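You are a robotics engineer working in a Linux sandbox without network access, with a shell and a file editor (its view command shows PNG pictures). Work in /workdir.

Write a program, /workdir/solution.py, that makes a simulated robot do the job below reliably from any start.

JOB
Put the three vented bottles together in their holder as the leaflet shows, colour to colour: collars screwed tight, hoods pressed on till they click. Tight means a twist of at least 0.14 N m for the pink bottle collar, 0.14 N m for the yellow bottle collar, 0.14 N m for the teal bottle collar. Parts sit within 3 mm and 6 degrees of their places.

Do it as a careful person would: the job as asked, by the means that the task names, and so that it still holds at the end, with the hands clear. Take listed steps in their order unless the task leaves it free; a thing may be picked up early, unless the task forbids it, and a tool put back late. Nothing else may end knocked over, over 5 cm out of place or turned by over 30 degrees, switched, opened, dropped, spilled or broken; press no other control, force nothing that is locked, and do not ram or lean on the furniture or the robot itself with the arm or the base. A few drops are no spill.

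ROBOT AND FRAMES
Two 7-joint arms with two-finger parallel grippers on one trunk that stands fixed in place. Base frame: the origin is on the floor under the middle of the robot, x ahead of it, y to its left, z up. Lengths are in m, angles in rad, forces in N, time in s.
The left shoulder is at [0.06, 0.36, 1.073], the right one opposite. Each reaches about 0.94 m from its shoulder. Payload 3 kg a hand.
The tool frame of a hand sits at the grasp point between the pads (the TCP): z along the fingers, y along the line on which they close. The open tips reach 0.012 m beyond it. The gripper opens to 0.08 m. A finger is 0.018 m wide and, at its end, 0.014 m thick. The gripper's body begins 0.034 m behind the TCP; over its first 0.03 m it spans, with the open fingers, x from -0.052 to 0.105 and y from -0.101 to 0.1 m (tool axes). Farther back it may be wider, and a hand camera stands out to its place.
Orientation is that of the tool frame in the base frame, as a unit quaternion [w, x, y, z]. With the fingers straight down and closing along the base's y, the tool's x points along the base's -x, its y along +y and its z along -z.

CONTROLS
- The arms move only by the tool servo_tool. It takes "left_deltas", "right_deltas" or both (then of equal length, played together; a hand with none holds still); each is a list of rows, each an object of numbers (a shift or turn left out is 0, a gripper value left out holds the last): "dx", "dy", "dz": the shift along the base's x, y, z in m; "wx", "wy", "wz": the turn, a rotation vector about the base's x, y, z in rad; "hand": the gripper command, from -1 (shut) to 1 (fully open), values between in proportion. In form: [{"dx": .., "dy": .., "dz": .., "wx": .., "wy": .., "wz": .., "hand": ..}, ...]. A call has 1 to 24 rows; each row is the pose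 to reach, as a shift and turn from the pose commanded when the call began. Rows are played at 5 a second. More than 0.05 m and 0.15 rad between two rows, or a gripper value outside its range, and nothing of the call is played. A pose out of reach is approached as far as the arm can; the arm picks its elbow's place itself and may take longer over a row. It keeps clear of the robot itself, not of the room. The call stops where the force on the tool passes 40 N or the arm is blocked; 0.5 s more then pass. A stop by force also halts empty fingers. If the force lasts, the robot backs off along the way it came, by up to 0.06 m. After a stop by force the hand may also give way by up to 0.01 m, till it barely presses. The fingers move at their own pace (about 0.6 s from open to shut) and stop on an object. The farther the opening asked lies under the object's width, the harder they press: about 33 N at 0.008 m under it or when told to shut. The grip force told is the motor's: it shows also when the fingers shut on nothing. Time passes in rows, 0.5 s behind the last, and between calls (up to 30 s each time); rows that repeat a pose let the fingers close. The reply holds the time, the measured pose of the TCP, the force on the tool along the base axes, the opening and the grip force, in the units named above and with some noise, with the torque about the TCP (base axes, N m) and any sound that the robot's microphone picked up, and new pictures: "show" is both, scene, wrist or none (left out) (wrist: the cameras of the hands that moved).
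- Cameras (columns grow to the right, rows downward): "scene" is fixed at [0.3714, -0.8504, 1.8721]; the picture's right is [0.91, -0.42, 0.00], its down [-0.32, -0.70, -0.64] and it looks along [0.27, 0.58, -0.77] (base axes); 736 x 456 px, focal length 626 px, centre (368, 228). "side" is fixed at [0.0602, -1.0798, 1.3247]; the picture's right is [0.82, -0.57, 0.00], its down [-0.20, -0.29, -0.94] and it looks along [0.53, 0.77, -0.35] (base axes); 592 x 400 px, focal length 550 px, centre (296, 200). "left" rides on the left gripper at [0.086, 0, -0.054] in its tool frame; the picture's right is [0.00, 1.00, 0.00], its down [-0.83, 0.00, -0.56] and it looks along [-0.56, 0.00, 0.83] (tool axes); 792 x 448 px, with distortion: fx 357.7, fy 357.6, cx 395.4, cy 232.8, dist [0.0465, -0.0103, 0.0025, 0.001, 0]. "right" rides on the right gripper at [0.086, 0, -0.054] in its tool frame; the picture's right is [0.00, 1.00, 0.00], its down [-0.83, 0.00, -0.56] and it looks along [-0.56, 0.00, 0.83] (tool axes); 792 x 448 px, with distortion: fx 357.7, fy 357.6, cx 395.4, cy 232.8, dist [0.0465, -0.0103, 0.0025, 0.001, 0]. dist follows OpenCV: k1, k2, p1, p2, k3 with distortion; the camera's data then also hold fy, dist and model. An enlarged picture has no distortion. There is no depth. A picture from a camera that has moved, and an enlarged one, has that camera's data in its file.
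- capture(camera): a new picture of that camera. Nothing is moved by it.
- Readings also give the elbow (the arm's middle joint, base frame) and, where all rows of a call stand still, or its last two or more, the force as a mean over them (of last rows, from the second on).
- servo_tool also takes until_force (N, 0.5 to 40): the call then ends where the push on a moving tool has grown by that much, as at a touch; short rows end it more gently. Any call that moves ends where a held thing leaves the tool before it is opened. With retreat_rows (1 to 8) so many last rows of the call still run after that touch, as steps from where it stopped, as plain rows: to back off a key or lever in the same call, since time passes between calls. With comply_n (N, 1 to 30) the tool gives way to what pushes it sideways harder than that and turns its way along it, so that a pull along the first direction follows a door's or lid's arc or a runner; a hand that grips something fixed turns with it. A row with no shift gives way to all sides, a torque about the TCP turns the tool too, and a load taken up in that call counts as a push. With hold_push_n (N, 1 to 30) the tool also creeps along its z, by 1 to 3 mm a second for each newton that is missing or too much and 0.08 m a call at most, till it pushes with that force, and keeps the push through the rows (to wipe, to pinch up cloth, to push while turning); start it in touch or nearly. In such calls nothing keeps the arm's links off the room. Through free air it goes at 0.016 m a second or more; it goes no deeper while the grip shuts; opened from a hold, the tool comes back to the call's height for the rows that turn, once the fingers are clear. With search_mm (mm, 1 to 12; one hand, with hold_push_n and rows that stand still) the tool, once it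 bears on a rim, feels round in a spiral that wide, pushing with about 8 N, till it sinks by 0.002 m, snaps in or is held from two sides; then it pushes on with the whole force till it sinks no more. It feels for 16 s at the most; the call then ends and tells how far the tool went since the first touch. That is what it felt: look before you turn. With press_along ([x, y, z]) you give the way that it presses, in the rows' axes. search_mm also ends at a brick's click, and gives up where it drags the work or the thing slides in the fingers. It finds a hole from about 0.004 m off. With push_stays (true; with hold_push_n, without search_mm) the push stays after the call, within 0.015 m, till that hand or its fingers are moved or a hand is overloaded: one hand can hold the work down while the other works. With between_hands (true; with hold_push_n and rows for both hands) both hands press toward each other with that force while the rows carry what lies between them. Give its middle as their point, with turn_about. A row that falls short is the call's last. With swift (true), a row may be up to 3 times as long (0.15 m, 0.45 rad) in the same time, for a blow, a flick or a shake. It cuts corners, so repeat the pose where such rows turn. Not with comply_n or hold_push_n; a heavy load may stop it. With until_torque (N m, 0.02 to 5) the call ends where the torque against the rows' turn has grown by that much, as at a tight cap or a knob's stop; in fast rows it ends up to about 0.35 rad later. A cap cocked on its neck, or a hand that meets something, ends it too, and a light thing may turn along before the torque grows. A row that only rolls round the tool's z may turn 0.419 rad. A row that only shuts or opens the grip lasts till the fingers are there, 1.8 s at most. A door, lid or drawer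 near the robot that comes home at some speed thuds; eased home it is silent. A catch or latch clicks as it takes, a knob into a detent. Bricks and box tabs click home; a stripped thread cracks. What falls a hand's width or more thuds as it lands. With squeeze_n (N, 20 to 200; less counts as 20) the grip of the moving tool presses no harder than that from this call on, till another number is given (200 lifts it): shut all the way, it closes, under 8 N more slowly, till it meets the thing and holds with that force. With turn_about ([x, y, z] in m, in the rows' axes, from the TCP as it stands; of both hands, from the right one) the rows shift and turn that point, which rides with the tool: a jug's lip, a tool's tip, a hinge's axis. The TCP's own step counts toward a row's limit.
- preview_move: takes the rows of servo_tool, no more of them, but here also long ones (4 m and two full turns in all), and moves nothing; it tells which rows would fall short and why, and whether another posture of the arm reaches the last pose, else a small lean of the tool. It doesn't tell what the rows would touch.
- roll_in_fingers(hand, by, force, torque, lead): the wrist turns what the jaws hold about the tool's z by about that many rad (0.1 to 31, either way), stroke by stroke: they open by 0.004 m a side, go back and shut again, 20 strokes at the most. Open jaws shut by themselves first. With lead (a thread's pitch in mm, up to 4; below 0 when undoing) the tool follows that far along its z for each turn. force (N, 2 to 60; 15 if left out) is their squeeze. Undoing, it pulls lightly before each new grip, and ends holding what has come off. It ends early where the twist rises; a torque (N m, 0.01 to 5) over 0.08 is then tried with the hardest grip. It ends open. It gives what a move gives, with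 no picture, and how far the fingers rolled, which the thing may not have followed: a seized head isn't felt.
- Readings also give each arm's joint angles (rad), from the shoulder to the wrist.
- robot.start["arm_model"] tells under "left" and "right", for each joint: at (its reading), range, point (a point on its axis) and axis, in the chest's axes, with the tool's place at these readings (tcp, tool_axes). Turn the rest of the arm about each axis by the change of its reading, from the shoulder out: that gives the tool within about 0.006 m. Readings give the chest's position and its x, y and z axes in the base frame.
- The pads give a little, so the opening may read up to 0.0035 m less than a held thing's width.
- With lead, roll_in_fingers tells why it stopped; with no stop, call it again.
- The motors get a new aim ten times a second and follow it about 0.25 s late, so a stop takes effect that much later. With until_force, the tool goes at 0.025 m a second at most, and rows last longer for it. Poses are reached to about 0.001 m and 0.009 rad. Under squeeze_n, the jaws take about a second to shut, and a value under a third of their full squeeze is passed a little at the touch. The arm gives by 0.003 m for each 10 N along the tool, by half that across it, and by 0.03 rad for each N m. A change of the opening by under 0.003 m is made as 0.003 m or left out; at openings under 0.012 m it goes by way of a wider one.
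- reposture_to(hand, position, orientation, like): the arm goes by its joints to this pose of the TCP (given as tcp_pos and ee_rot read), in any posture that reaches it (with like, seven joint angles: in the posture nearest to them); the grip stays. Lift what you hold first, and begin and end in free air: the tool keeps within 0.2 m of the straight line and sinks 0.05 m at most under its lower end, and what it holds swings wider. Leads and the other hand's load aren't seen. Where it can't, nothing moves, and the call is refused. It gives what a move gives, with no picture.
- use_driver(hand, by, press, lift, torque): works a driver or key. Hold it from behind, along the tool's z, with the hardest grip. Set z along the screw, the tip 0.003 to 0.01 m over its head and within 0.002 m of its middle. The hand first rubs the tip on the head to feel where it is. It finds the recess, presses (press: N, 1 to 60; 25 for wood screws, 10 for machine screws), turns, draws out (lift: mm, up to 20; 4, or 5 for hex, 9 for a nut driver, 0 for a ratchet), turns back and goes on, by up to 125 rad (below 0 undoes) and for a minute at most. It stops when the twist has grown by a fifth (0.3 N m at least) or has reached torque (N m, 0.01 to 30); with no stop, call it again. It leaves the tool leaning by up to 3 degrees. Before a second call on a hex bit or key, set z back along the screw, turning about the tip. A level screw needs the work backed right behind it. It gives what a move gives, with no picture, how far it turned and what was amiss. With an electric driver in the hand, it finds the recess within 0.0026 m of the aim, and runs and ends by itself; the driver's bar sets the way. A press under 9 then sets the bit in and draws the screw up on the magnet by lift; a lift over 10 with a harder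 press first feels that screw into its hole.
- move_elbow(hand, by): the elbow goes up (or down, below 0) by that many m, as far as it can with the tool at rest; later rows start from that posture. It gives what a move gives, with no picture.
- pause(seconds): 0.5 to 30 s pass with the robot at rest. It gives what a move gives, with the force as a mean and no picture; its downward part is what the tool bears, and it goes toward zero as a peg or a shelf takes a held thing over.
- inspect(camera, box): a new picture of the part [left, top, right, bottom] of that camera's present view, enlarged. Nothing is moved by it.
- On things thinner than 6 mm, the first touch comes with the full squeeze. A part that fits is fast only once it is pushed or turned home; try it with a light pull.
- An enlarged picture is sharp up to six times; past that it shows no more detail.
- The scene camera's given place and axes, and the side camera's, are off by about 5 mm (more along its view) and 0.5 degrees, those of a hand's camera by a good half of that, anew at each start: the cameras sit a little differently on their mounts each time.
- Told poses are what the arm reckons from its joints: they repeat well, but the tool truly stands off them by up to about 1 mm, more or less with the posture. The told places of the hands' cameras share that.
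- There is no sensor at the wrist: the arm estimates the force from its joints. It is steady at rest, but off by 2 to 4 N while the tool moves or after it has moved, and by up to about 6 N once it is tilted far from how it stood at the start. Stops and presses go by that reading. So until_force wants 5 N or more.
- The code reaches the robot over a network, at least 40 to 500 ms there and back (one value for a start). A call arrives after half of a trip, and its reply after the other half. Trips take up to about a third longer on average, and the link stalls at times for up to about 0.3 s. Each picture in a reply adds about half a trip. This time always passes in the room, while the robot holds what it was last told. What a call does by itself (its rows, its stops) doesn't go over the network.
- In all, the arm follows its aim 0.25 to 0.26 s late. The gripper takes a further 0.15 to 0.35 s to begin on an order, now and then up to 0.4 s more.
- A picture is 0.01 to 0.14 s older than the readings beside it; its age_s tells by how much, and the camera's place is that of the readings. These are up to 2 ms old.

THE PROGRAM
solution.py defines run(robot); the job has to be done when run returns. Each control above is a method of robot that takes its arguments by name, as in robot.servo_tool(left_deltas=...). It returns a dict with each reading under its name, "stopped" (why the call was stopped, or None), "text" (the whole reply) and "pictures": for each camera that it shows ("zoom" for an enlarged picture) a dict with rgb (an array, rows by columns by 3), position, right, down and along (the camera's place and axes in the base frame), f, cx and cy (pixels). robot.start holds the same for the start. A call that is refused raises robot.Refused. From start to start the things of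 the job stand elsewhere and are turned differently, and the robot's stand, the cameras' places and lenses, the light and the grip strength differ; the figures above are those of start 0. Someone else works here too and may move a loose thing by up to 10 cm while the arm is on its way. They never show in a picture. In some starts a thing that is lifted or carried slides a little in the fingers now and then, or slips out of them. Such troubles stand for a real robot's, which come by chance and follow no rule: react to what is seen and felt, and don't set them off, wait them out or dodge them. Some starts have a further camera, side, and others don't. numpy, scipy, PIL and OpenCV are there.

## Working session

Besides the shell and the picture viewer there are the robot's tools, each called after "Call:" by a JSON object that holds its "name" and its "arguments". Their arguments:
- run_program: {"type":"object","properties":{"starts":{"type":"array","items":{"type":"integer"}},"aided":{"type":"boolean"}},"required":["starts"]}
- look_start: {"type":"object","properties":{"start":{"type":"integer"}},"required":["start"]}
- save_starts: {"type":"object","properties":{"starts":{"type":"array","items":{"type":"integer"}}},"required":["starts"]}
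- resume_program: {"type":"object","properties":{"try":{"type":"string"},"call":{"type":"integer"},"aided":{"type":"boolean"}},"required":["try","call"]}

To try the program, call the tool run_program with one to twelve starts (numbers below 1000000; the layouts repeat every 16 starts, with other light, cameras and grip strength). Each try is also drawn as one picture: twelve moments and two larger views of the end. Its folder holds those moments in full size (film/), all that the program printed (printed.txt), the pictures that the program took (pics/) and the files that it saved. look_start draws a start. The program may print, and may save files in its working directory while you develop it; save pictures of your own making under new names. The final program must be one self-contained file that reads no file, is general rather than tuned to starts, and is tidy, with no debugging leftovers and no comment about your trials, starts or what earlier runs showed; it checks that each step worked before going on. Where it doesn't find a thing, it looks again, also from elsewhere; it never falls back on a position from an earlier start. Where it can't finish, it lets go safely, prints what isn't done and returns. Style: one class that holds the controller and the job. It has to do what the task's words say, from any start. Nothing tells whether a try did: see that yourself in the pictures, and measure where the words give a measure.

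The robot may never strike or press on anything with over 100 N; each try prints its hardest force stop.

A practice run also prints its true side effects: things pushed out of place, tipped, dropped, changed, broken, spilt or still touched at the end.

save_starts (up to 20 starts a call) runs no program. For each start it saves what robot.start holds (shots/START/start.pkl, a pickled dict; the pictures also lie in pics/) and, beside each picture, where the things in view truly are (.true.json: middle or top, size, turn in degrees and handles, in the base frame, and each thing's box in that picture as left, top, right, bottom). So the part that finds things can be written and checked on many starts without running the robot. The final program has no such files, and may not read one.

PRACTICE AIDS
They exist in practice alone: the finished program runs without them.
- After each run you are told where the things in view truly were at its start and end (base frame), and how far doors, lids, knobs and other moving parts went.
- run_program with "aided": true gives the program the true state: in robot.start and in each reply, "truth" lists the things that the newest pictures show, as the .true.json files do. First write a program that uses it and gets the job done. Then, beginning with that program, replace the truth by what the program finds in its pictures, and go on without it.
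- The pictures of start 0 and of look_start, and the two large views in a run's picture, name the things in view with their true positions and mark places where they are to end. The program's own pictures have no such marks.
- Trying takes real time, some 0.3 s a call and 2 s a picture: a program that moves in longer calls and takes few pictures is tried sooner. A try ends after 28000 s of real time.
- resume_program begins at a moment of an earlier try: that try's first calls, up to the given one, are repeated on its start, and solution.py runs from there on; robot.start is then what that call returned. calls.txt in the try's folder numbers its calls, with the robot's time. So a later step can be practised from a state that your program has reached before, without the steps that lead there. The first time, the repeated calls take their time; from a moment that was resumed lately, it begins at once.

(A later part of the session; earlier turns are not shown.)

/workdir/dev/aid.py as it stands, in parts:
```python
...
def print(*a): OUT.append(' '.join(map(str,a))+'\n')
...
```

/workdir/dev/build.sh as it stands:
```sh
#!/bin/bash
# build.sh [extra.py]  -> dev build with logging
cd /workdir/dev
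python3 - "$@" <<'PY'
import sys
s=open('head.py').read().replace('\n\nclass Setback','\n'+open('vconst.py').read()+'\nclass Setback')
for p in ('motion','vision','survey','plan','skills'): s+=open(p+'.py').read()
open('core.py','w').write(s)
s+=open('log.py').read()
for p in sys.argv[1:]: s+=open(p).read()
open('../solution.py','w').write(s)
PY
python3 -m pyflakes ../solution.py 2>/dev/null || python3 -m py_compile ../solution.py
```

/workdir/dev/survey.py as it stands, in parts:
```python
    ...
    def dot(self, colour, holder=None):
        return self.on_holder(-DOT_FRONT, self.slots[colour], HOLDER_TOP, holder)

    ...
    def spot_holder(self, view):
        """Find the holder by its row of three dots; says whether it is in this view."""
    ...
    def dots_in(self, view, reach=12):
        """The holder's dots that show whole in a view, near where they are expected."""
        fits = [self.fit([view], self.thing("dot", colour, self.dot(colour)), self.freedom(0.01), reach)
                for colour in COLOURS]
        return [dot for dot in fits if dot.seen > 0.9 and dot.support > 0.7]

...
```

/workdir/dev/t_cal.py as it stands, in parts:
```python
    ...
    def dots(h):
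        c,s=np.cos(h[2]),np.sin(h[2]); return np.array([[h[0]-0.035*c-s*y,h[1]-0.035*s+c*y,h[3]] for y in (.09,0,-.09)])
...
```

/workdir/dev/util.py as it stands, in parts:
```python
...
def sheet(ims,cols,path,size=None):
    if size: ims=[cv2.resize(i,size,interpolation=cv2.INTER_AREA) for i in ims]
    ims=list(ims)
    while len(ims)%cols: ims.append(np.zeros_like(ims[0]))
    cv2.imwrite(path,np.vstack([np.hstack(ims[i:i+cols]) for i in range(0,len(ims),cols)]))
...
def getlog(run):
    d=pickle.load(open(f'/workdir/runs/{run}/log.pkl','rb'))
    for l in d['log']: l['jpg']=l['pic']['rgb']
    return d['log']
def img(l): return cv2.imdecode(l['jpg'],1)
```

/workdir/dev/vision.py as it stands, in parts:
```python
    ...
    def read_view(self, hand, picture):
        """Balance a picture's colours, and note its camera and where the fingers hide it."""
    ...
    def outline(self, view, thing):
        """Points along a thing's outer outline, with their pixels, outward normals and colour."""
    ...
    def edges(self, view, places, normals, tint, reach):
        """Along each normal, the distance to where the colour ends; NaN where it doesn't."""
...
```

```bash
cd /workdir/dev; cat survey.py plan.py; cat util.py off.py
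```

```text
    # ------------------------------------------------------------ finding things

    def view_of(self, hand, target, distance, yaw=0.0, tilt=-0.1, lowest=TRAVEL):
        """Take a picture of a point from about that distance, or as near as the arm can come."""
        axes = self.attitude(yaw, tilt)
        point = target - axes @ (CAMERA_AT + distance * CAMERA_AIM)
        point[0], point[2] = max(point[0], 0.33), max(point[2], TABLE + lowest)
        while self.slack(hand, point, axes) < 0.02:
            point[:2] += 0.01 * (self.shoulder[hand] - point)[:2]
        self.take_turn(hand)
        self.travel(hand, point, yaw, tilt, 0.08)
        return self.look(hand)

    def on_holder(self, back, left, height, holder=None):
        """A point given in the holder's own axes."""
        x, y, yaw = self.holder if holder is None else holder
        c, s = np.cos(yaw), np.sin(yaw)
        return np.array([x + c * back - s * left, y + s * back + c * left, TABLE + height])

    def dot(self, colour, holder=None):
        return self.on_holder(-DOT_FRONT, self.slots[colour], HOLDER_TOP, holder)

    def seat(self, kind, well):
        return self.on_holder(WELL_BACK, self.slots[well], PARTS[kind].seat)

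    def spot_holder(self, view):
        """Find the holder by its row of three dots; says whether it is in this view."""
        dots = [self.sightings(view, [self.thing("dot", colour, (TABLE + HOLDER_TOP) * UP)]) for colour in COLOURS]
        for row in product(*dots):
            right, middle, left = sorted(row, key=lambda dot: dot.at[1])
            line = left.at - right.at
            if (abs(np.linalg.norm(line) - 2 * WELL_PITCH) < 0.012
                    and np.linalg.norm((left.at + right.at) / 2 - middle.at) < 0.006):
                yaw = np.arctan2(-line[0], line[1])
                self.holder = np.r_[middle.at[:2] + DOT_FRONT * np.array([np.cos(yaw), np.sin(yaw)]), yaw]
                self.slots = {left.colour: WELL_PITCH, middle.colour: 0.0, right.colour: -WELL_PITCH}
                return True
        return False

    def find_holder(self):
        for x, y in ((0.68, 0.05), (0.8, 0.0), (0.55, 0.0), (0.68, -0.2), (0.68, 0.25)):
            for hand in HANDS:
                if self.spot_holder(self.view_of(hand, np.array([x, y, TABLE]), 0.4)):
                    return
        raise Setback("the holder is not to be seen")

    def dots_in(self, view, reach=12):
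        """The holder's dots that show whole in a view, near where they are expected."""
        fits = [self.fit([view], self.thing("dot", colour, self.dot(colour)), self.freedom(0.01), reach)
                for colour in COLOURS]
        return [dot for dot in fits if dot.seen > 0.9 and dot.support > 0.7]

    def track_holder(self, view):
        """Bring the holder's place up to date from a view; says whether that worked."""
        dots = self.dots_in(view)
        if len(dots) < 2:
            return self.spot_holder(view)

        def misses(holder):
            return np.concatenate([(self.dot(dot.colour, holder) - dot.at)[:2] for dot in dots])

        self.holder = least_squares(misses, self.holder).x
        return True

    def calibrate(self, hand):
        """Find how a hand's camera sits on its mount, from the dots seen in several poses."""
        target, marks = self.on_holder(-DOT_FRONT, 0, HOLDER_TOP), []
        across = 0.7 * self.bearing(hand, target)
        for distance, yaw, tilt in ((0.3, 0, 0), (0.17, 0, 0), (0.2, across - 1.1, 0), (0.2, across + 1.1, 0),
                                    (0.2, 0, -0.45), (0.23, 0, 0.35)):
            view = self.view_of(hand, target, distance, yaw, tilt, lowest=0.13)
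            marks += [(view, dot.colour, self.project(view, dot.at)) for dot in self.dots_in(view, 16)]

        def misses(state):
            pixels = []
            for view, colour, pixel in marks:
                self.mount(view, state[:6])
                pixels += list(self.project(view, self.dot(colour, state[6:9]) + state[9] * UP) - pixel)
            return np.r_[pixels, 200 * state[:3], 150 * state[3:6], 1200 * state[9]]

        result = least_squares(misses, np.r_[np.zeros(6), self.holder, 0.0], x_scale=0.003, loss="soft_l1")
        if len(marks) < 11 or np.percentile(np.abs(result.fun), 85) > 1.2:
            return False
        self.mounts[hand], self.holder = result.x[:6], result.x[6:9]
        return True

    def ground(self, point):
        """Height of the tray floor or table top at a place."""
        inside = any((np.abs((point - tray.at) @ tray.axes)[:2] < np.divide(tray.size, 2)).all()
                     for tray in self.trays)
        return TABLE + TRAY_FLOOR * (inside or not self.trays)

    def models(self, kind, colour, fallen=False):
        """The ways a part can stand or, once fallen, lie."""
        if not fallen:
            return [self.thing(kind, colour, (TABLE + (RACK_TOP if kind == "vent" else TRAY_FLOOR)) * UP)]
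        models = [self.thing(kind, colour, (TABLE + top) * UP) for top in (HOLDER_TOP, RACK_TOP) if kind != "vent"]
        for lean in np.radians(PARTS[kind].rests):
            for heading in np.linspace(0, 2 * np.pi, 12 if lean < 3 else 1, endpoint=False):
                axis = np.array([np.cos(heading) * np.sin(lean), np.sin(heading) * np.sin(lean), np.cos(lean)])
                model = self.thing(kind, colour, np.zeros(3), self.frame(axis))
                model.at[2], model.bare = TABLE + TRAY_FLOOR / 2 + self.depth(model), True
                models.append(model)
        return models

    @staticmethod
    def depth(part):
        """How far a part reaches below its origin."""
        upright = part.axes[2, 2] / np.linalg.norm(part.axes[:, 2])
        pieces = PROFILES[part.kind] + (PROFILES["tube"] if part.kind == "vent" else [])
        return max(r * np.sqrt(max(1 - upright ** 2, 0)) - z * upright for piece in pieces for r, z in piece)

    @staticmethod
    def lean(part):
        return np.arctan2(np.hypot(*part.axes[:2, 2]), part.axes[2, 2])

    def on_leaflet(self, point):
        back, left = (point[:2] - self.holder[:2]) @ self.attitude(self.holder[2])[:2, :2] * (-1, 1)
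        return back > LEAFLET_BACK and abs(left) < LEAFLET_WIDTH

    def standing_parts(self, view):
        """All the parts that a view shows upright on the table or in the rack."""
        groups = [sum((self.models(kind, colour) for kind in ("bottle", "collar", "hood")), []) for colour in COLOURS]
        groups += [self.models("vent", None), self.models("teat", None)]
        found, kept = [part for models in groups for part in self.sightings(view, models)], []
        for part in sorted(found, key=lambda part: -part.support):
            part.pixel = self.project(view, part.at + (0.058 if part.kind == "bottle" else 0.01) * UP)
            if not self.on_leaflet(part.at) and all(np.linalg.norm(part.pixel - other.pixel) > 12 for other in kept):
                kept.append(part)
        return kept

    def find_parts(self):
        """Look over both trays, from more places while something is missing."""
        views, sightings = [], []
        tour = [("left", 0.29, 0.38, 0.0), ("left", 0.2, 0.38, 0.3), ("right", -0.3, 0.38, 0.0),
                ("right", -0.33, 0.33, 0.4), ("right", -0.26, 0.28, -0.3), ("left", 0.3, 0.3, -0.5),
                ("left", 0.0, 0.42, 0.0), ("left", 0.42, 0.42, 0.0), ("right", -0.45, 0.42, 0.0),
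                ("right", -0.25, 0.26, 1.2), ("right", -0.25, 0.26, -1.0)]
        for hand, left, distance, yaw in tour:
            views.append(self.view_of(hand, self.on_holder(-0.03, left, 0.02), distance, yaw))
            sightings += self.standing_parts(views[-1])
            self.parts = []
            for part in sorted(sightings, key=lambda part: -sum(
                    other.support * other.seen for other in sightings
                    if other.kind == part.kind and np.linalg.norm(other.at - part.at) < 0.015) - part.support):
                twins = [other for other in self.parts if (other.kind, other.colour) == (part.kind, part.colour)]
                if (len(twins) < (1 if part.colour else 3)
                        and all(np.linalg.norm(other.at - part.at) > 0.03 for other in self.parts)):
                    self.parts.append(part)
            if len(views) >= 4 and len(self.parts) == 3 * len(STEPS):
                break
        self.find_trays(views)

    def find_trays(self, views):
        """Fit the trays round their parts; the rack stands on the side of its vent tubes."""
        trays = []
        for kinds, size in TRAYS:
            places = [part.at for part in self.parts if part.kind in kinds]
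            if not places:
                raise Setback("a tray's parts are not to be seen")
            tray = self.thing("tray", None, np.r_[np.mean(places, axis=0)[:2], TABLE],
                              Rotation.from_rotvec(self.holder[2] * UP).as_matrix())
            tray.size = size
            for reach in (30, 8):
                tray = self.fit(views, tray, self.freedom(0.02, spin=0.1), reach)
            trays.append(tray)
        self.trays = trays
        across = trays[0].axes[:, 1]
        side = sum((part.at - trays[0].at) @ across for part in self.parts if part.kind == "vent")
        self.rack = Record(at=trays[0].at + np.copysign(RACK_ASIDE, side) * across, axes=trays[0].axes)

    def survey(self):
        self.find_holder()
        for hand in HANDS:
            for _ in range(3):
                if self.calibrate(hand):
                    break
                self.find_holder()
            else:
                raise Setback(f"the {hand} camera can't be calibrated")
        self.find_parts()

    def spot(self, view, part, reach=12):
        """Refine a loose part's place from a close view; says whether it is there."""
        if self.lean(part) > 0.05:
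            found = self.fit([view], part, self.freedom(0.005, 0.001, 0.03, 0.1), reach)
        else:
            found = self.fit([view], part, self.freedom(0.005), reach)
            if found.at[2] < TABLE + 0.01 and found.at[2] != self.ground(found.at):
                found.at[2] = self.ground(found.at)
                found = self.fit([view], found, self.freedom(0.005), 8)
        if found.support < 0.5 or found.seen < 0.5:
            return False
        part.at, part.axes = found.at, found.axes
        return True

    def pick_out(self, view, part):
        """Search a whole view for a part that is no longer where it was."""
        others = [other for other in self.parts if other is not part and self.tint_of(other) == self.tint_of(part)]
        known = [self.project(view, other.at + PARTS[other.kind].bulk[0][2] * 0.7 * other.axes[:, 2])
                 for other in others] + [self.project(view, self.dot(colour)) for colour in COLOURS]
        for fallen in (False, True):
            models = self.models(part.kind, part.colour) + (self.models(part.kind, part.colour, True) if fallen else [])
            found = [guess for guess in self.sightings(view, models, known) if not self.on_leaflet(guess.at)
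                     and guess.support > (0.75 if part.kind != "bottle" and not fallen else 0.55)]
            if found:
                best = max(found, key=lambda guess: guess.support)
                part.at, part.axes, part.bare = best.at, best.axes, best.bare
                return True
        return False

    def relocate(self, part):
        """Look for a part round its last known place, then all over the table."""
        last = np.r_[part.at[:2], TABLE + 0.02]
        places = [(last, 0.3, 0.0), (last, 0.28, 0.9), (last, 0.28, -0.9)]
        places += [(self.on_holder(back, left, 0.02), 0.4, yaw) for back, yaw in ((-0.04, 0.0), (0.04, 0.6))
                   for left in np.array([1, 0, -1]) * np.copysign(0.3, last[1])]
        for target, distance, yaw in places:
            view = self.view_of("left" if target[1] > 0 else "right", target, distance, yaw)
            self.track_holder(view)
            if self.pick_out(view, part):
                return True
        return False

    # ---------------------------------------------------------------- planning

    def stack(self, well):
        return [part for part in self.parts if part.well == well]

    def obstacles(self, skip=()):
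        """All that stands about, as rounded boxes: x, y, yaw, half sizes, radius, bottom, top."""
        def box(frame, along, across, half_x, half_y, bottom, top):
            x, y, _ = frame.at + frame.axes @ (along, across, 0)
            return x, y, np.arctan2(frame.axes[1, 0], frame.axes[0, 0]), half_x, half_y, 0, TABLE + bottom, TABLE + top

        holder = Record(at=self.on_holder(0, 0, 0), axes=Rotation.from_rotvec(self.holder[2] * UP).as_matrix())
        boxes = [box(holder, 0, 0, 2, 2, -1, 0), box(holder, 0, 0, *np.divide(HOLDER_SIZE, 2), -1, HOLDER_TOP)]
        boxes += [box(holder, LEAFLET_BACK + 0.15 + 0.03 * step, 0, 0.15, LEAFLET_WIDTH / 2, -1, 0.05 * step + 0.05)
                  for step in range(6)]
        for tray in self.trays:
            x, y = np.divide(tray.size, 2)
            boxes.append(box(tray, 0, 0, x, y, -1, TRAY_FLOOR - 0.002))
            for side in (-1, 1):
                boxes += [box(tray, side * (x - 0.003), 0, 0.003, y, -1, TRAY_RIM),
                          box(tray, 0, side * (y - 0.003), x, 0.003, -1, TRAY_RIM)]
        x, y = np.divide(RACK_SIZE, 2)
        boxes.append(box(self.rack, 0, 0, x, y, RACK_TOP - RACK_PLATE, RACK_TOP))
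        boxes += [box(self.rack, side * (x - 0.003), 0, 0.003, y, -1, RACK_TOP) for side in (-1, 1)]
        for part in self.parts:
            if any(part is other for other in skip):
                continue
            for radius, bottom, top in PARTS[part.kind].bulk:
                ends = part.at + np.outer((bottom, top), part.axes[:, 2])
                if self.lean(part) < 0.3:
                    boxes.append((*ends[1, :2], 0, 0, 0, radius, *ends[:, 2]))
                else:
                    x, y, _ = ends[1] - ends[0]
                    boxes.append((*ends.mean(axis=0)[:2], np.arctan2(y, x), np.hypot(x, y) / 2, 0, radius,
                                  0, ends[:, 2].max() + radius))
        return np.array(boxes)

    @staticmethod
    @cache
    def hand_hull(gap):
        """Points on the fingers, body, camera and wrist, in tool axes."""
        points = [(x, side * (gap / 2 + y * (0.014 + 0.0004 * (12 - 1000 * z) * (z < 0))), z)
                  for side in (-1, 1) for x in (-0.009, 0.009) for y in (0, 0.5, 1)
                  for z in np.linspace(0.012, -0.03, 8)]
        points += [(x, y, -0.034) for x in np.linspace(-0.03, 0.03, 5) for y in np.linspace(-0.1, 0.1, 15)]
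        points += [(x, y, -0.036) for x in (-0.052, 0.06, 0.075, 0.09, 0.105) for y in np.linspace(-0.025, 0.025, 4)]
        points += [(x, y, -0.064) for x in (-0.052, 0.105) for y in (-0.025, 0, 0.025)]
        points += [(0.06 * np.cos(turn), 0.06 * np.sin(turn), z) for z in (-0.12, -0.18, -0.24) for turn in range(6)]
        return np.array(points)

    @staticmethod
    def clearance(points, boxes):
        """Least distance from the points to the boxes; negative inside one."""
        low, high = points.min(axis=0) - 0.05, points.max(axis=0) + 0.05
        reach = (np.hypot(boxes[:, 3], boxes[:, 4]) + boxes[:, 5])[:, None]
        near = ((boxes[:, :2] + reach > low[:2]) & (boxes[:, :2] - reach < high[:2])).all(axis=1)
        x, y, yaw, half_x, half_y, radius, bottom, top = boxes[near].T
        dx, dy, z = points[:, :1] - x, points[:, 1:2] - y, points[:, 2:]
        along = np.abs(dx * np.cos(yaw) + dy * np.sin(yaw)) - half_x
        across = np.abs(dy * np.cos(yaw) - dx * np.sin(yaw)) - half_y
        aside = np.where((along < 0) & (across < 0), np.maximum(along, across),
                         np.hypot(np.maximum(along, 0), np.maximum(across, 0))) - radius
        return np.maximum(aside, np.maximum(z - top, bottom - z)).min(initial=1.0)

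    def slack(self, hand, point, axes):
        """How far the arm is from full stretch in this pose."""
        lever = self.shoulder[hand] - point + WRIST_BACK * axes[:, 2]
        along = lever @ axes[:, 2]
        return ARM_LENGTH - np.hypot(np.linalg.norm(lever - along * axes[:, 2]) - WRIST_ASIDE, along)

    def grasp_point(self, part, yaw, tilt):
        """The TCP that puts the pads on a part's axis, their corners no lower along it than when upright."""
        axes, axis = self.attitude(yaw, tilt), part.axes[:, 2]
        height = PARTS[part.kind].grip + 0.006 * (abs(axis @ axes[:, 2]) - 1) + 0.009 * abs(axis @ axes[:, 0])
        return part.at + height * axis - 0.006 * axes[:, 2]

    def pose_cost(self, hand, point, axes, gap, boxes):
        """What speaks against a pose and the way to it along the fingers: stretch and tight places."""
        slack = self.slack(hand, point, axes)
        if slack < 0.005:
            return np.inf
        hull = self.hand_hull(gap) @ axes.T + point
        room = self.clearance(np.concatenate([hull - back * axes[:, 2] for back in (0, 0.02, 0.045, 0.075)]), boxes)
        if room < 0.001:
            return np.inf
        return (max(0.03 - slack, 0) / 0.018) ** 2 + (max(0.0065 - room, 0) / 0.003) ** 2

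    def stance(self, hand, part, slant, boxes):
        """The best yaw and tilt in which a hand takes a part with its fingers aslant to the part's axis."""
        lean, heading = self.lean(part), np.arctan2(part.axes[1, 2], part.axes[0, 2])
        low, high = self.bearing(hand, part.at) + np.array(YAW_RANGE[hand])
        if lean < 0.05:
            choices = [(yaw, slant) for yaw in np.arange(low, high + 0.01, 0.1)]
        else:
            choices = [(self.unwind(hand, part.at, heading), slant - lean),
                       (self.unwind(hand, part.at, heading + np.pi), slant + lean)]
        best = Record(cost=np.inf)
        for yaw, tilt in sorted(choices, key=lambda choice: abs(choice[0])):
            cost = 0.25 * abs(yaw) + 0.5 * (tilt / 0.26) ** 2
            if cost < best.cost and low <= yaw <= high + 0.01 and abs(tilt) < 1.1:
                cost += self.pose_cost(hand, self.grasp_point(part, yaw, tilt), self.attitude(yaw, tilt),
                                       PARTS[part.kind].gap, boxes)
                if cost < best.cost:
                    best = Record(cost=cost, yaw=yaw, tilt=tilt)
        return best

    def plan(self, kind):
        """The next carry of a step: straight to a well, or first to where both hands reach."""
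        loose = [part for part in self.parts if part.kind == kind and part.well is None]
        wells = self.open_wells(kind)
        spot = self.free_spot() if kind != "vent" else None
        places = {index: (part, [part]) for index, part in enumerate(loose)}
        places.update({well: (self.thing(kind, None, self.seat(kind, well)), self.stack(well)) for well in wells})
        places["spot"] = (self.thing(kind, None, spot), [])

        @cache
        def stance(place, hand, slant):
            return self.stance(hand, places[place][0], slant, self.obstacles(places[place][1]))

        def carry(start, end):
            best = Record(cost=1e3)
            for slant, hand in product(TILTS, HANDS):
                if 0.5 * (slant / 0.26) ** 2 < best.cost and stance(start, hand, slant).cost < best.cost:
                    pick, put = stance(start, hand, slant), stance(end, hand, slant)
                    if pick.cost + put.cost < best.cost:
                        best = Record(cost=pick.cost + put.cost, hand=hand, pick=pick, put=put,
                                      goal=places[end][0].at, well=None if end == "spot" else end)
            return best

        plans = {}
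        for (index, part), well in product(enumerate(loose), wells):
            if part.colour in (None, well):
                plan = carry(index, well)
                if plan.cost > 2.0 and spot is not None and np.linalg.norm(spot - part.at) > 0.01:
                    relay = carry(index, "spot")
                    relay.cost += carry("spot", well).cost + 2.0
                    plan = min(plan, relay, key=lambda option: option.cost)
                plan.part, plans[index, well] = part, plan
        count = len({well for _, well in plans}) if loose[0].colour else min(len(loose), len(wells))
        matchings = [[plans.get(pair) for pair in zip(order, chosen)]
                     for order in permutations(range(len(loose)), count) for chosen in permutations(wells, count)]
        matching = min((m for m in matchings if all(m)), key=lambda m: sum(plan.cost for plan in m))
        return min(matching, key=lambda option: option.cost)

    def open_wells(self, kind):
        """The wells that wait for a part of this kind."""
        return [well for well in COLOURS if len(self.stack(well)) == STEPS.index(kind)]

    def free_spot(self):
        """A free place on the table in front of the holder, where both hands reach."""
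        boxes = self.obstacles()[1:]
        spots = [self.on_holder(back, left, 0.0) for back in (-0.125, -0.16) for left in np.linspace(-0.08, 0.08, 9)]
        spots = [spot for spot in spots if self.clearance(spot[None] + 0.003 * UP, boxes) > 0.05]
        return min(spots, key=lambda spot: abs(spot[1]) - 3 * spot[0], default=None)

    def plan_strokes(self, collar):
        """Hand, tilt and range of yaw for the longest easy strokes round a collar."""
        boxes, best = self.obstacles(self.stack(collar.well)), Record(cost=np.inf)
        for tilt, hand in product(np.radians([0, 3, 6, 9, 12, 16, 20]), HANDS):
            if 8 * tilt + 1 > best.cost:
                break
            yaws = self.bearing(hand, collar.at) + np.arange(YAW_RANGE[hand][0], YAW_RANGE[hand][1] + 0.01, 0.1)
            costs = np.array([self.pose_cost(hand, self.grasp_point(collar, yaw, tilt), self.attitude(yaw, tilt),
                                             PARTS["collar"].gap, boxes) for yaw in yaws])
            for low in range(len(yaws)):
                for high in range(low + 6, min(low + 27, len(yaws))):
                    cost = (costs[low:high + 1].max() + 8 * tilt + 3.0 / (yaws[high] - yaws[low])
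                            + 0.2 * abs(yaws[high] + yaws[low]))
                    if cost < best.cost:
                        best = Record(cost=cost, hand=hand, tilt=tilt, start=yaws[high], end=yaws[low])
        if best.cost == np.inf:
            raise Setback("no hand can turn it")
        return best

import json,cv2,numpy as np
def load(p):
    c=json.load(open(p+'.json'))
    for k in ('position','right','down','along','dist'):
        if k in c: c[k]=np.array(c[k],float)
    c['rgb']=cv2.imread(p+'.png')[...,::-1].copy()
    return c
def proj(c,P):
    d=np.asarray(P,float)-c['position']; z=d@c['along']; x=d@c['right']/z; y=d@c['down']/z
    if 'dist' in c:
        k1,k2,p1,p2,k3=c['dist']; r=x*x+y*y; g=1+r*(k1+r*(k2+r*k3))
        x,y=x*g+2*p1*x*y+p2*(r+2*x*x), y*g+p1*(r+2*y*y)+2*p2*x*y
    return np.stack([c['cx']+c['f']*x,c['cy']+c.get('fy',c['f'])*y],-1)
def plane(c,o,a,b,w,h,res):
    u,v=np.meshgrid((np.arange(w)-w/2)*res,(np.arange(h)-h/2)*res)
    uv=proj(c,np.array(o)+u[...,None]*np.array(a)+v[...,None]*np.array(b)).astype(np.float32)
    return cv2.remap(c['rgb'],uv[...,0]-.5,uv[...,1]-.5,cv2.INTER_CUBIC)[...,::-1].copy()
def grid(im,step,every=2):
    h,w=im.shape[:2]; o=im.copy()
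    for k in range(-40,41):
        col=(0,0,255) if k==0 else ((255,0,0) if k%every==0 else (90,90,90))
        cv2.line(o,(w//2+k*step,0),(w//2+k*step,h),col,1); cv2.line(o,(0,h//2+k*step),(w,h//2+k*step),col,1)
    return cv2.addWeighted(im,.7,o,.3,0)
def sheet(ims,cols,path,size=None):
    if size: ims=[cv2.resize(i,size,interpolation=cv2.INTER_AREA) for i in ims]
    ims=list(ims)
    while len(ims)%cols: ims.append(np.zeros_like(ims[0]))
    cv2.imwrite(path,np.vstack([np.hstack(ims[i:i+cols]) for i in range(0,len(ims),cols)]))
import pickle
def getlog(run):
    d=pickle.load(open(f'/workdir/runs/{run}/log.pkl','rb'))
    for l in d['log']: l['jpg']=l['pic']['rgb']
    return d['log']
def img(l): return cv2.imdecode(l['jpg'],1)
"""offline harness"""
import sys,pickle,time; sys.path.insert(0,'/workdir/dev')
from util import *
def build(parts=('head','vision')):
    src=''
    for p in parts:
        s=open(f'/workdir/dev/{p}.py').read()
        if p=='head': s=s.replace('class Setback',open('/workdir/dev/vconst.py').read()+'\nclass Setback')
        src+=s
    g={}; exec(compile(src,'built','exec'),g); return g
def job(g):
    j=object.__new__(g['BottleJob']); j.gains={h:np.ones(3,np.float32) for h in ('left','right')}; j.mounts={h:np.zeros(6) for h in ('left','right')}
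    j.table=0.74; j.parts=[]; j.fixtures=[]; j.trays=[]; return j
def view(j,l):
    j.pose=lambda h:l['pose']; j.opening=lambda h:l['opening']
    p=dict(l['pic']); p['rgb']=img(l)[...,::-1]; return j.read_view(l['hand'],p)
def draw(j,v,things,crop=None,z=3):
    im=np.clip(v.rgb[...,::-1]*(0.7+0.3*v.clear[...,None]),0,255).astype(np.uint8); im=cv2.resize(im,None,fx=z,fy=z,interpolation=cv2.INTER_CUBIC)
    allp=[]
    for t in things:
        for sp,pl,n,tint in j.outline(v,t):
            f,c=j.edges(v,pl,n,tint,3); allp.append(pl)
            for p,d in zip(pl,f): cv2.circle(im,(p*z).astype(int).tolist(),1,(0,255,0) if abs(d)<1.3 else (0,0,255),-1)
    if crop:
        a=np.concatenate(allp); c=((a.min(0)+a.max(0))/2*z).astype(int); h=crop*z//2
        im=cv2.copyMakeBorder(im,h,h,h,h,0); c=np.clip(c,0,[792*z,448*z]); im=im[c[1]:c[1]+2*h,c[0]:c[0]+2*h]
    return im
```

```bash
cd /workdir/dev; cat > off.py <<'EOF'
"""offline harness"""
import sys,pickle,time,subprocess; sys.path.insert(0,'/workdir/dev')
from util import *
def build():
    s=open('/workdir/dev/head.py').read().replace('\n\nclass Setback','\n'+open('/workdir/dev/vconst.py').read()+'\nclass Setback')
    for p in ('motion','vision','survey','plan','skills'): s+=open(f'/workdir/dev/{p}.py').read()
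    open('/tmp/built.py','w').write(s)
    g={}; exec(compile(s,'/tmp/built.py','exec'),g); return g
def job(g,l=None):
    j=object.__new__(g['BottleJob']); j.gains={h:np.ones(3,np.float32) for h in ('left','right')}; j.mounts={h:np.zeros(6) for h in ('left','right')}
    j.parts=[]; j.trays=[]; j.note=lambda *a,**k:None
    j.shoulder={'left':np.array([0.06,0.36,1.073]),'right':np.array([0.06,-0.36,1.073])}
    if l: j.__dict__.update(pickle.loads(l['state']))
    return j
def view(j,l):
    j.pose=lambda h:l['pose']; j.opening=lambda h:l['opening']
    p=dict(l['pic']); p['rgb']=img(l)[...,::-1]; return j.read_view(l['hand'],p)
def draw(j,v,things,crop=None,z=3):
    im=np.clip(v.rgb[...,::-1]*(0.7+0.3*v.clear[...,None]),0,255).astype(np.uint8); im=cv2.resize(im,None,fx=z,fy=z,interpolation=cv2.INTER_CUBIC)
    allp=[]
    for t in things:
        for sp,pl,n,tint in j.outline(v,t):
            f,c=j.edges(v,pl,n,tint,3); allp.append(pl)
            for p,d in zip(pl,f): cv2.circle(im,(p*z).astype(int).tolist(),1,(0,255,0) if abs(d)<1.3 else (0,0,255),-1)
    if crop:
        a=np.concatenate(allp); c=((a.min(0)+a.max(0))/2*z).astype(int); h=crop*z//2
        im=cv2.copyMakeBorder(im,h,h,h,h,0); c=np.clip(c,0,[792*z,448*z]); im=im[c[1]:c[1]+2*h,c[0]:c[0]+2*h]
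    return im
def listing(L):
    for i,l in enumerate(L): print(i,round(l['clock']),l['hand'],l['stack'][-3:])
EOF
cat > show.py <<'EOF'
# show.py RUN t0 t1 [cols] : sheet of the pictures between two clock times
import sys; from off import *
L=getlog(sys.argv[1]); t0,t1=float(sys.argv[2]),float(sys.argv[3]); ims=[]
for i,l in enumerate(L):
    if t0<=l['clock']<=t1:
        im=img(l); cv2.putText(im,f"{i} t{l['clock']:.0f} {l['hand']} {' '.join(l['stack'][-3:-1])}",(5,22),0,0.7,(0,0,255),2); ims.append(im)
cols=int(sys.argv[4]) if len(sys.argv)>4 else 2
sheet(ims,cols,'/tmp/s.png',(1584//max(cols,2),896//max(cols,2))); print(len(ims))
EOF
grep -n SETBACK -B3 ../runs/012_start12/out.txt | cut -c1-200
```

```text
43-[284] plan None teat [ 0.595 -0.259  0.744] lean0.00 c1.1 right -> pink pick 0.09 0.26 put 0.24 0.26
44-[296] pick d(0.9 -0.3 -0.3) lean0.001 det0.67 s0.80/0.71 err(-0.9 -0.5 0.0) tt1 F[-1.4, -1.4, 4.4] z0.7817 o0.0062 g32.8 
45-[303] held d(-1.5 -0.8 -0.2) lean0.071 det0.67 s0.47/0.70 err(-0.2 -0.3 0.5) tt1
46:[303] SETBACK why=the holder is not to be seen
--
80-[589] plan pink collar [ 0.765 -0.337  0.744] lean0.00 c5.5 right -> pink pick -0.67 0.44 put 0.04 0.44
81-[604] pick d(-0.4 -0.6 0.2) lean0.001 det1.00 s0.88/0.77 err(-0.6 0.6 -0.2) tt0 F[0.5, -0.9, 2.5] z0.7629 o0.0499 g27.4 
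82-[611] held d(-0.3 0.0 0.2) lean0.009 det1.00 s0.82/0.76 err(-0.4 -0.0 -0.0) tt0
83:[611] SETBACK why=the holder is not to be seen
```

```bash
cd /workdir/dev; python3 show.py 012_start12 295 304; cp /tmp/s.png /tmp/a.png; python3 show.py 012_start12 603 612; python3 -c "
import cv2,numpy as np
cv2.imwrite('/tmp/s.png',np.vstack([cv2.imread('/tmp/a.png'),cv2.imread('/tmp/s.png')]))"
```

```text
2
2
```

View /tmp/s.png

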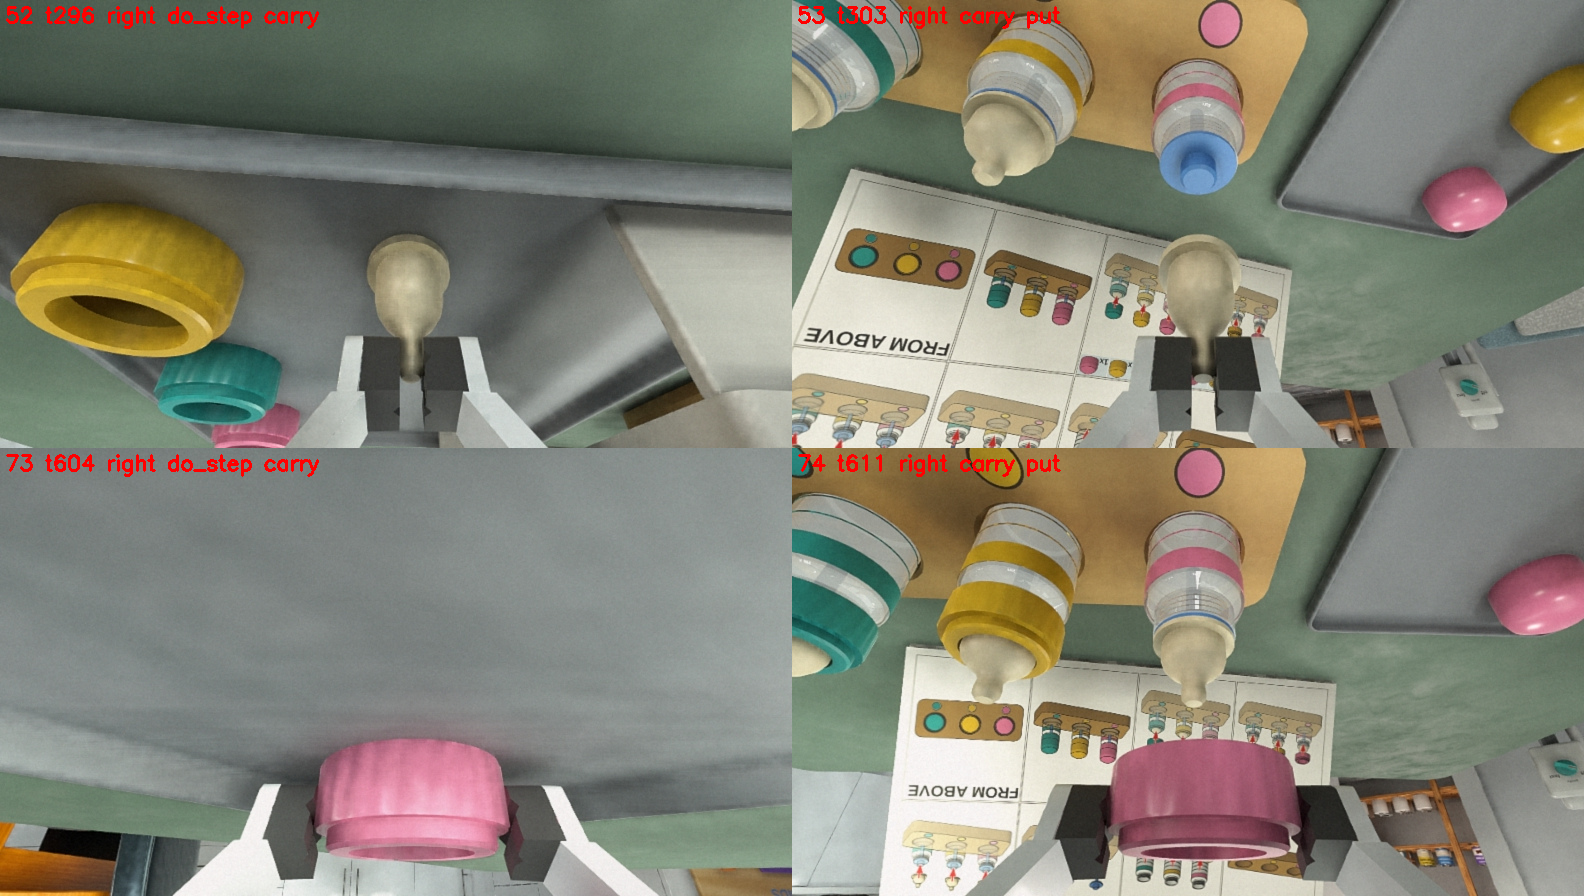

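```bash
cd /workdir/dev; python3 - <<'EOF'
s=open('survey.py').read()
s=s.replace('''        dots = self.dots_in(view)
        if len(dots) < 2:
            return self.spot_holder(view)
''','''        dots = self.dots_in(view)
        if len(dots) == 1 and np.linalg.norm(dots[0].at - self.dot(dots[0].colour)) < 0.002:
            return True
        if len(dots) < 2:
            return self.spot_holder(view)
''')
open('survey.py','w').write(s)
EOF
./build.sh
```

```text
(no output)
```

Call:
{"name": "run_program", "arguments": {"starts": [0,2,3,5], "aided": true}}

```text
start 0: the program ran to its end; ended at 792 s after 450 calls; force stops 0; side effects: none; picture: runs/013_start0/film.png
truly, at the start (base frame, m): bamboo bottle holder middle [0.782, 0.043, 0.758], turned -90.0 degrees; pink vented bottle middle [0.752, 0.283, 0.787], turned -90.0 degrees; blue vent tube middle [0.677, -0.192, 0.78], turned -87.0 degrees; latex teat middle [0.682, -0.267, 0.761], turned -87.0 degrees; yellow vented bottle middle [0.837, 0.283, 0.787], turned -90.0 degrees; blue vent tube middle [0.762, -0.187, 0.78], turned -87.0 degrees; latex teat middle [0.767, -0.262, 0.761], turned -87.0 degrees; teal vented bottle middle [0.667, 0.283, 0.787], turned -90.0 degrees; blue vent tube middle [0.847, -0.182, 0.78], turned -87.0 degrees; latex teat middle [0.851, -0.257, 0.761], turned -87.0 degrees; pink bottle collar middle [0.856, -0.335, 0.755], turned -132.0 degrees; pink bottle hood middle [0.837, 0.376, 0.762], turned -135.0 degrees; yellow bottle collar middle [0.686, -0.345, 0.755], turned -132.0 degrees; yellow bottle hood middle [0.752, 0.376, 0.762], turned -135.0 degrees; teal bottle collar middle [0.771, -0.34, 0.755], turned -132.0 degrees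; teal bottle hood middle [0.667, 0.376, 0.762], turned -135.0 degrees
truly, at the end (base frame, m): bamboo bottle holder middle [0.783, 0.042, 0.758], turned -90.0 degrees; pink vented bottle middle [0.795, 0.132, 0.791], turned -131.0 degrees; blue vent tube middle [0.794, 0.133, 0.816], turned -102.0 degrees; latex teat middle [0.794, 0.132, 0.853], turned -123.0 degrees; yellow vented bottle middle [0.794, 0.043, 0.791], turned -106.0 degrees; blue vent tube middle [0.793, -0.048, 0.816], turned -133.0 degrees; latex teat middle [0.794, -0.048, 0.853], turned -130.0 degrees; teal vented bottle middle [0.794, -0.048, 0.791], turned -161.0 degrees; blue vent tube middle [0.794, 0.043, 0.816], turned -76.0 degrees; latex teat middle [0.794, 0.043, 0.853], turned -94.0 degrees; pink bottle collar middle [0.795, 0.132, 0.836], turned 107.0 degrees; pink bottle hood middle [0.795, 0.132, 0.859], turned -90.0 degrees; yellow bottle collar middle [0.794, 0.043, 0.836], turned 14.0 degrees; yellow bottle hood middle [0.794, 0.043, 0.859], turned -91.0 degrees; teal bottle collar middle [0.794, -0.048, 0.836], turned 65.0 degrees; teal bottle hood middle [0.794, -0.048, 0.859], turned -119.0 degrees

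start 2: the program ran to its end; ended at 884 s after 439 calls; force stops 0; side effects: none; picture: runs/013_start2/film.png
truly, at the start (base frame, m): bamboo bottle holder middle [0.746, 0.085, 0.758], turned -94.0 degrees; pink vented bottle middle [0.716, 0.318, 0.787], turned -90.0 degrees; blue vent tube middle [0.631, -0.148, 0.78], turned -90.0 degrees; latex teat middle [0.631, -0.223, 0.761], turned -90.0 degrees; yellow vented bottle middle [0.801, 0.318, 0.787], turned -90.0 degrees; blue vent tube middle [0.716, -0.148, 0.78], turned -90.0 degrees; latex teat middle [0.716, -0.223, 0.761], turned -90.0 degrees; teal vented bottle middle [0.631, 0.318, 0.787], turned -90.0 degrees; blue vent tube middle [0.801, -0.148, 0.78], turned -90.0 degrees; latex teat middle [0.801, -0.223, 0.761], turned -90.0 degrees; pink bottle collar middle [0.801, -0.301, 0.755], turned -135.0 degrees; pink bottle hood middle [0.801, 0.411, 0.762], turned -135.0 degrees; yellow bottle collar middle [0.631, -0.301, 0.755], turned -135.0 degrees; yellow bottle hood middle [0.716, 0.411, 0.762], turned -135.0 degrees; teal bottle collar middle [0.716, -0.301, 0.755], turned -135.0 degrees; teal bottle hood middle [0.631, 0.411, 0.762], turned -135.0 degrees
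truly, at the end (base frame, m): bamboo bottle holder middle [0.747, 0.084, 0.758], turned -94.0 degrees; pink vented bottle middle [0.765, 0.173, 0.791], turned -133.0 degrees; blue vent tube middle [0.765, 0.172, 0.816], turned -132.0 degrees; latex teat middle [0.764, 0.173, 0.853], turned -91.0 degrees; yellow vented bottle middle [0.758, 0.083, 0.791], turned -111.0 degrees; blue vent tube middle [0.758, 0.084, 0.816], turned -93.0 degrees; teal vented bottle middle [0.752, -0.006, 0.791], turned -100.0 degrees; blue vent tube middle [0.753, -0.006, 0.816], turned -95.0 degrees; pink bottle collar middle [0.765, 0.173, 0.836], turned 103.0 degrees; pink bottle hood middle [0.765, 0.173, 0.859], turned -90.0 degrees; yellow bottle collar middle [0.758, 0.083, 0.836], turned 86.0 degrees; yellow bottle hood middle [0.758, 0.083, 0.859], turned -86.0 degrees; teal bottle collar middle [0.752, -0.006, 0.836], turned 98.0 degrees; teal bottle hood middle [0.752, -0.006, 0.859], turned -93.0 degrees; grey bottle tray middle [0.716, 0.363, 0.747], turned -90.0 degrees

start 3: the program ran to its end; ended at 373 s after 182 calls; force stops 0; side effects: none; picture: runs/013_start3/film.png
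truly, at the start (base frame, m): bamboo bottle holder middle [0.711, 0.113, 0.758], turned -90.0 degrees; pink vented bottle middle [0.681, 0.353, 0.787], turned -90.0 degrees; blue vent tube middle [0.596, -0.112, 0.78], turned -90.0 degrees; latex teat middle [0.596, -0.187, 0.761], turned -90.0 degrees; yellow vented bottle middle [0.766, 0.353, 0.787], turned -90.0 degrees; blue vent tube middle [0.681, -0.112, 0.78], turned -90.0 degrees; latex teat middle [0.681, -0.187, 0.761], turned -90.0 degrees; teal vented bottle middle [0.596, 0.353, 0.787], turned -90.0 degrees; blue vent tube middle [0.766, -0.112, 0.78], turned -90.0 degrees; latex teat middle [0.766, -0.187, 0.761], turned -90.0 degrees; pink bottle collar middle [0.766, -0.265, 0.755], turned -135.0 degrees; pink bottle hood middle [0.766, 0.446, 0.762], turned -135.0 degrees; yellow bottle collar middle [0.596, -0.265, 0.755], turned -135.0 degrees; yellow bottle hood middle [0.681, 0.446, 0.762], turned -135.0 degrees; teal bottle collar middle [0.681, -0.265, 0.755], turned -135.0 degrees; teal bottle hood middle [0.596, 0.446, 0.762], turned -135.0 degrees
truly, at the end (base frame, m): bamboo bottle holder middle [0.711, 0.113, 0.758], turned -90.0 degrees; pink vented bottle middle [0.723, 0.203, 0.791], turned -93.0 degrees; blue vent tube middle [0.722, 0.114, 0.816], turned -86.0 degrees; latex teat middle [0.722, 0.203, 0.853], turned -91.0 degrees; yellow vented bottle middle [0.722, 0.114, 0.791], turned -87.0 degrees; blue vent tube middle [0.723, 0.203, 0.816], turned -94.0 degrees; latex teat middle [0.721, 0.023, 0.853], turned -79.0 degrees; teal vented bottle middle [0.722, 0.023, 0.791], turned -87.0 degrees; blue vent tube middle [0.721, 0.024, 0.816], turned -90.0 degrees; latex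 teat middle [0.688, -0.126, 0.761], turned -114.0 degrees; pink bottle collar middle [0.766, -0.265, 0.755], turned -135.0 degrees; pink bottle hood middle [0.766, 0.446, 0.762], turned -135.0 degrees; yellow bottle collar middle [0.596, -0.265, 0.755], turned -135.0 degrees; yellow bottle hood middle [0.681, 0.446, 0.762], turned -135.0 degrees; teal bottle collar middle [0.681, -0.265, 0.755], turned -135.0 degrees; teal bottle hood middle [0.596, 0.446, 0.762], turned -135.0 degrees
Not done: no hand can carry a teat

start 5: the program ran to its end; ended at 741 s after 408 calls; force stops 0; side effects: none; picture: runs/013_start5/film.png
truly, at the start (base frame, m): bamboo bottle holder middle [0.57, 0.043, 0.758], turned -90.0 degrees; pink vented bottle middle [0.539, 0.282, 0.787], turned -90.0 degrees; blue vent tube middle [0.455, -0.183, 0.78], turned -90.0 degrees; latex teat middle [0.455, -0.258, 0.761], turned -90.0 degrees; yellow vented bottle middle [0.624, 0.283, 0.787], turned -90.0 degrees; blue vent tube middle [0.54, -0.183, 0.78], turned -90.0 degrees; latex teat middle [0.54, -0.258, 0.761], turned -90.0 degrees; teal vented bottle middle [0.454, 0.282, 0.787], turned -90.0 degrees; blue vent tube middle [0.625, -0.183, 0.78], turned -90.0 degrees; latex teat middle [0.625, -0.258, 0.761], turned -90.0 degrees; pink bottle collar middle [0.625, -0.336, 0.755], turned -135.0 degrees; pink bottle hood middle [0.624, 0.376, 0.762], turned -135.0 degrees; yellow bottle collar middle [0.455, -0.336, 0.755], turned -135.0 degrees; yellow bottle hood middle [0.539, 0.375, 0.762], turned -135.0 degrees; teal bottle collar middle [0.54, -0.336, 0.755], turned -135.0 degrees; teal bottle hood middle [0.454, 0.375, 0.762], turned -135.0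 degrees
truly, at the end (base frame, m): bamboo bottle holder middle [0.571, 0.042, 0.758], turned -90.0 degrees; pink vented bottle middle [0.582, 0.132, 0.791], turned -159.0 degrees; blue vent tube middle [0.582, 0.042, 0.816], turned -131.0 degrees; latex teat middle [0.581, 0.132, 0.853], turned -154.0 degrees; yellow vented bottle middle [0.582, 0.042, 0.791], turned -134.0 degrees; blue vent tube middle [0.581, 0.132, 0.816], turned -155.0 degrees; latex teat middle [0.583, -0.048, 0.853], turned -114.0 degrees; teal vented bottle middle [0.582, -0.048, 0.791], turned -121.0 degrees; blue vent tube middle [0.583, -0.048, 0.816], turned -115.0 degrees; latex teat middle [0.582, 0.042, 0.853], turned -131.0 degrees; pink bottle collar middle [0.582, 0.132, 0.836], turned 17.0 degrees; pink bottle hood middle [0.582, 0.132, 0.859], turned -178.0 degrees; yellow bottle collar middle [0.582, 0.042, 0.836], turned -49.0 degrees; yellow bottle hood middle [0.582, 0.042, 0.859], turned 176.0 degrees; teal bottle collar middle [0.582, -0.048, 0.836], turned 80.0 degrees; teal bottle hood middle [0.582, -0.048, 0.859], turned -96.0 degrees
```

```bash
cd /workdir/runs; ls; grep -E "SETBACK|Traceback|Error|screwed|cpu" 013_*/out.txt | cut -c1-220
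```

```text
002_start1
003_start7
004_start7
005_start7
006_start7
007_start7
008_start7
009_start1
010_start10
010_start12
010_start13
010_start2
010_start3
010_start5
011_start3
011_start5
012_start12
013_start0
013_start2
013_start3
013_start5
013_start0/out.txt:[114] SETBACK why=the jaws missed it
013_start0/out.txt:[131] SETBACK why=the holder is not to be seen
013_start0/out.txt:[443] screwed d(-0.1 0.2 0.2) lean0.006 det1.00 s0.91/1.00 err(-0.5 -0.3 0.0) tt0
013_start0/out.txt:[548] screwed d(-0.2 0.1 0.8) lean0.008 det1.00 s0.89/1.00 err(0.6 -0.8 0.6) tt0
013_start0/out.txt:[586] SETBACK why=the holder is not to be seen
013_start0/out.txt:[705] screwed d(-0.3 0.1 0.9) lean0.008 det1.00 s0.86/1.00 err(1.2 -1.5 0.7) tt0
013_start0/out.txt:cpu 23.000946983
013_start2/out.txt:[292] SETBACK why=the holder is not to be seen
013_start2/out.txt:[480] screwed d(0.0 0.1 0.2) lean0.004 det1.00 s0.89/1.00 err(0.4 -0.8 0.0) tt0
013_start2/out.txt:[601] screwed d(-0.0 0.2 0.4) lean0.006 det1.00 s0.92/1.00 err(0.4 1.3 0.2) tt0
013_start2/out.txt:[627] SETBACK why=the holder is not to be seen
013_start2/out.txt:[783] screwed d(-0.1 -0.1 0.6) lean0.006 det1.00 s0.91/1.00 err(-0.3 0.6 0.4) tt0
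013_start2/out.txt:cpu 22.213299058
013_start3/out.txt:[329] SETBACK why=the jaws missed it
013_start3/out.txt:cpu 17.312879343
013_start5/out.txt:[385] screwed d(-0.0 -0.2 0.1) lean0.006 det1.00 s0.90/1.00 err(0.3 1.1 -0.1) tt0
013_start5/out.txt:[514] screwed d(-0.2 -0.1 1.1) lean0.008 det1.00 s0.92/1.00 err(0.1 -0.7 0.9) tt0
013_start5/out.txt:[651] screwed d(-0.2 0.1 1.0) lean0.008 det1.00 s0.87/1.00 err(-0.5 -1.4 0.8) tt0
013_start5/out.txt:cpu 19.132113114
```

```bash
cd /workdir/runs; sed -n '1,200p' 013_start0/out.txt | awk -F'[][]' '$2>=90 && $2<=175' | cut -c1-200; echo; awk -F'[][]' '$2>=290' 013_start3/out.txt | cut -c1-220
```

```text
[93] pick d(-0.8 0.4 0.1) lean0.000 det1.01 s0.89/1.00 err(1.4 -1.0 0.0) tt0 F[0.0, 1.4, 0.6] z0.8303 o0.0392 g33.2 
[97] held d(1.4 -0.3 1.3) lean0.029 det1.01 s0.91/1.00 err(1.6 -1.7 -1.0) tt0
[102] lower short=-0.0009 F[0.4, 2.3, 4.7] z0.8348 o0.0392 g33.0 
[105] seated d(-0.8 0.6 0.2) lean0.006 det1.00 s0.84/1.00 err(1.1 -1.2 0.2) tt0
[105] plan teal bottle [0.667 0.282 0.744] lean0.00 c1.7 left -> teal pick -0.03 0.26 put -0.41 0.26
[114] SETBACK why=the jaws missed it
[118] plan teal bottle [0.718 0.29  0.744] lean0.00 c1.6 left -> teal pick -0.01 0.26 put -0.41 0.26
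[126] pick d(-0.4 0.3 0.1) lean0.001 det1.00 s0.87/1.00 err(1.4 -1.9 0.0) tt0 F[-0.9, 2.6, 0.7] z0.8315 o0.0392 g32.9 
[131] held d(1.8 -0.7 0.1) lean0.015 det1.00 s0.88/1.00 err(0.8 -1.4 -0.6) tt0
[131] SETBACK why=the holder is not to be seen
[133] held d(0.1 0.8 -0.7) lean0.018 det1.00 s0.87/1.00 err(0.2 -1.3 0.1) tt0
[137] lower short=0.0003 F[0.9, 1.9, 1.9] z0.8277 o0.0392 g33.3 TOUCH
[142] plan teal bottle [0.656 0.002 0.743] lean0.00 c0.2 right -> teal pick 0.05 0.09 put 0.00 0.09
[156] pick d(0.3 0.7 -0.0) lean0.002 det1.00 s0.91/1.00 err(-0.8 -0.4 0.0) tt0 F[0.4, 1.7, -0.5] z0.8264 o0.0392 g32.9 
[160] held d(0.5 -0.2 0.5) lean0.014 det1.00 s0.87/1.00 err(-0.8 -0.0 0.2) tt0
[164] lower short=0.0 F[-0.6, 1.2, 1.1] z0.8349 o0.0392 g32.7 TOUCH
[167] seated d(-0.6 -0.1 -0.2) lean0.002 det1.00 s0.69/1.00 err(-0.3 -0.0 -0.2) tt0
[167] plan None vent [ 0.762 -0.188  0.797] lean0.00 c0.4 right -> teal pick 0.04 0.09 put 0.00 0.09

[303] pick d(0.6 -0.2 0.0) lean0.001 det0.72 s0.81/0.63 err(-1.3 -0.8 -0.0) tt0 F[1.5, -1.5, 0.8] z0.7785 o0.0069 g19.8 
[308] held d(0.1 -0.0 0.2) lean0.005 det0.72 s0.93/0.65 err(-1.1 -0.1 -0.4) tt0
[313] lower short=0.008 F[1.0, -0.2, 0.4] z0.8787 o0.0094 g28.5 TOUCH
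[317] seated d(-1.2 -0.0 0.0) lean0.007 det1.00 s0.95/1.00 err(-1.6 -0.1 0.0) tt0
[317] plan None teat [ 0.765 -0.187  0.744] lean0.00 c0.6 right -> yellow pick 0.14 0.17 put 0.22 0.17
[329] SETBACK why=the jaws missed it
[366] plan None teat [0.755 0.161 0.761] lean2.01 c1000.0
```

```bash
cd /workdir/dev; python3 show.py 013_start0 108 135 3; cp /tmp/s.png /tmp/a.png; python3 show.py 013_start3 315 375 3
```

```text
6
9
```

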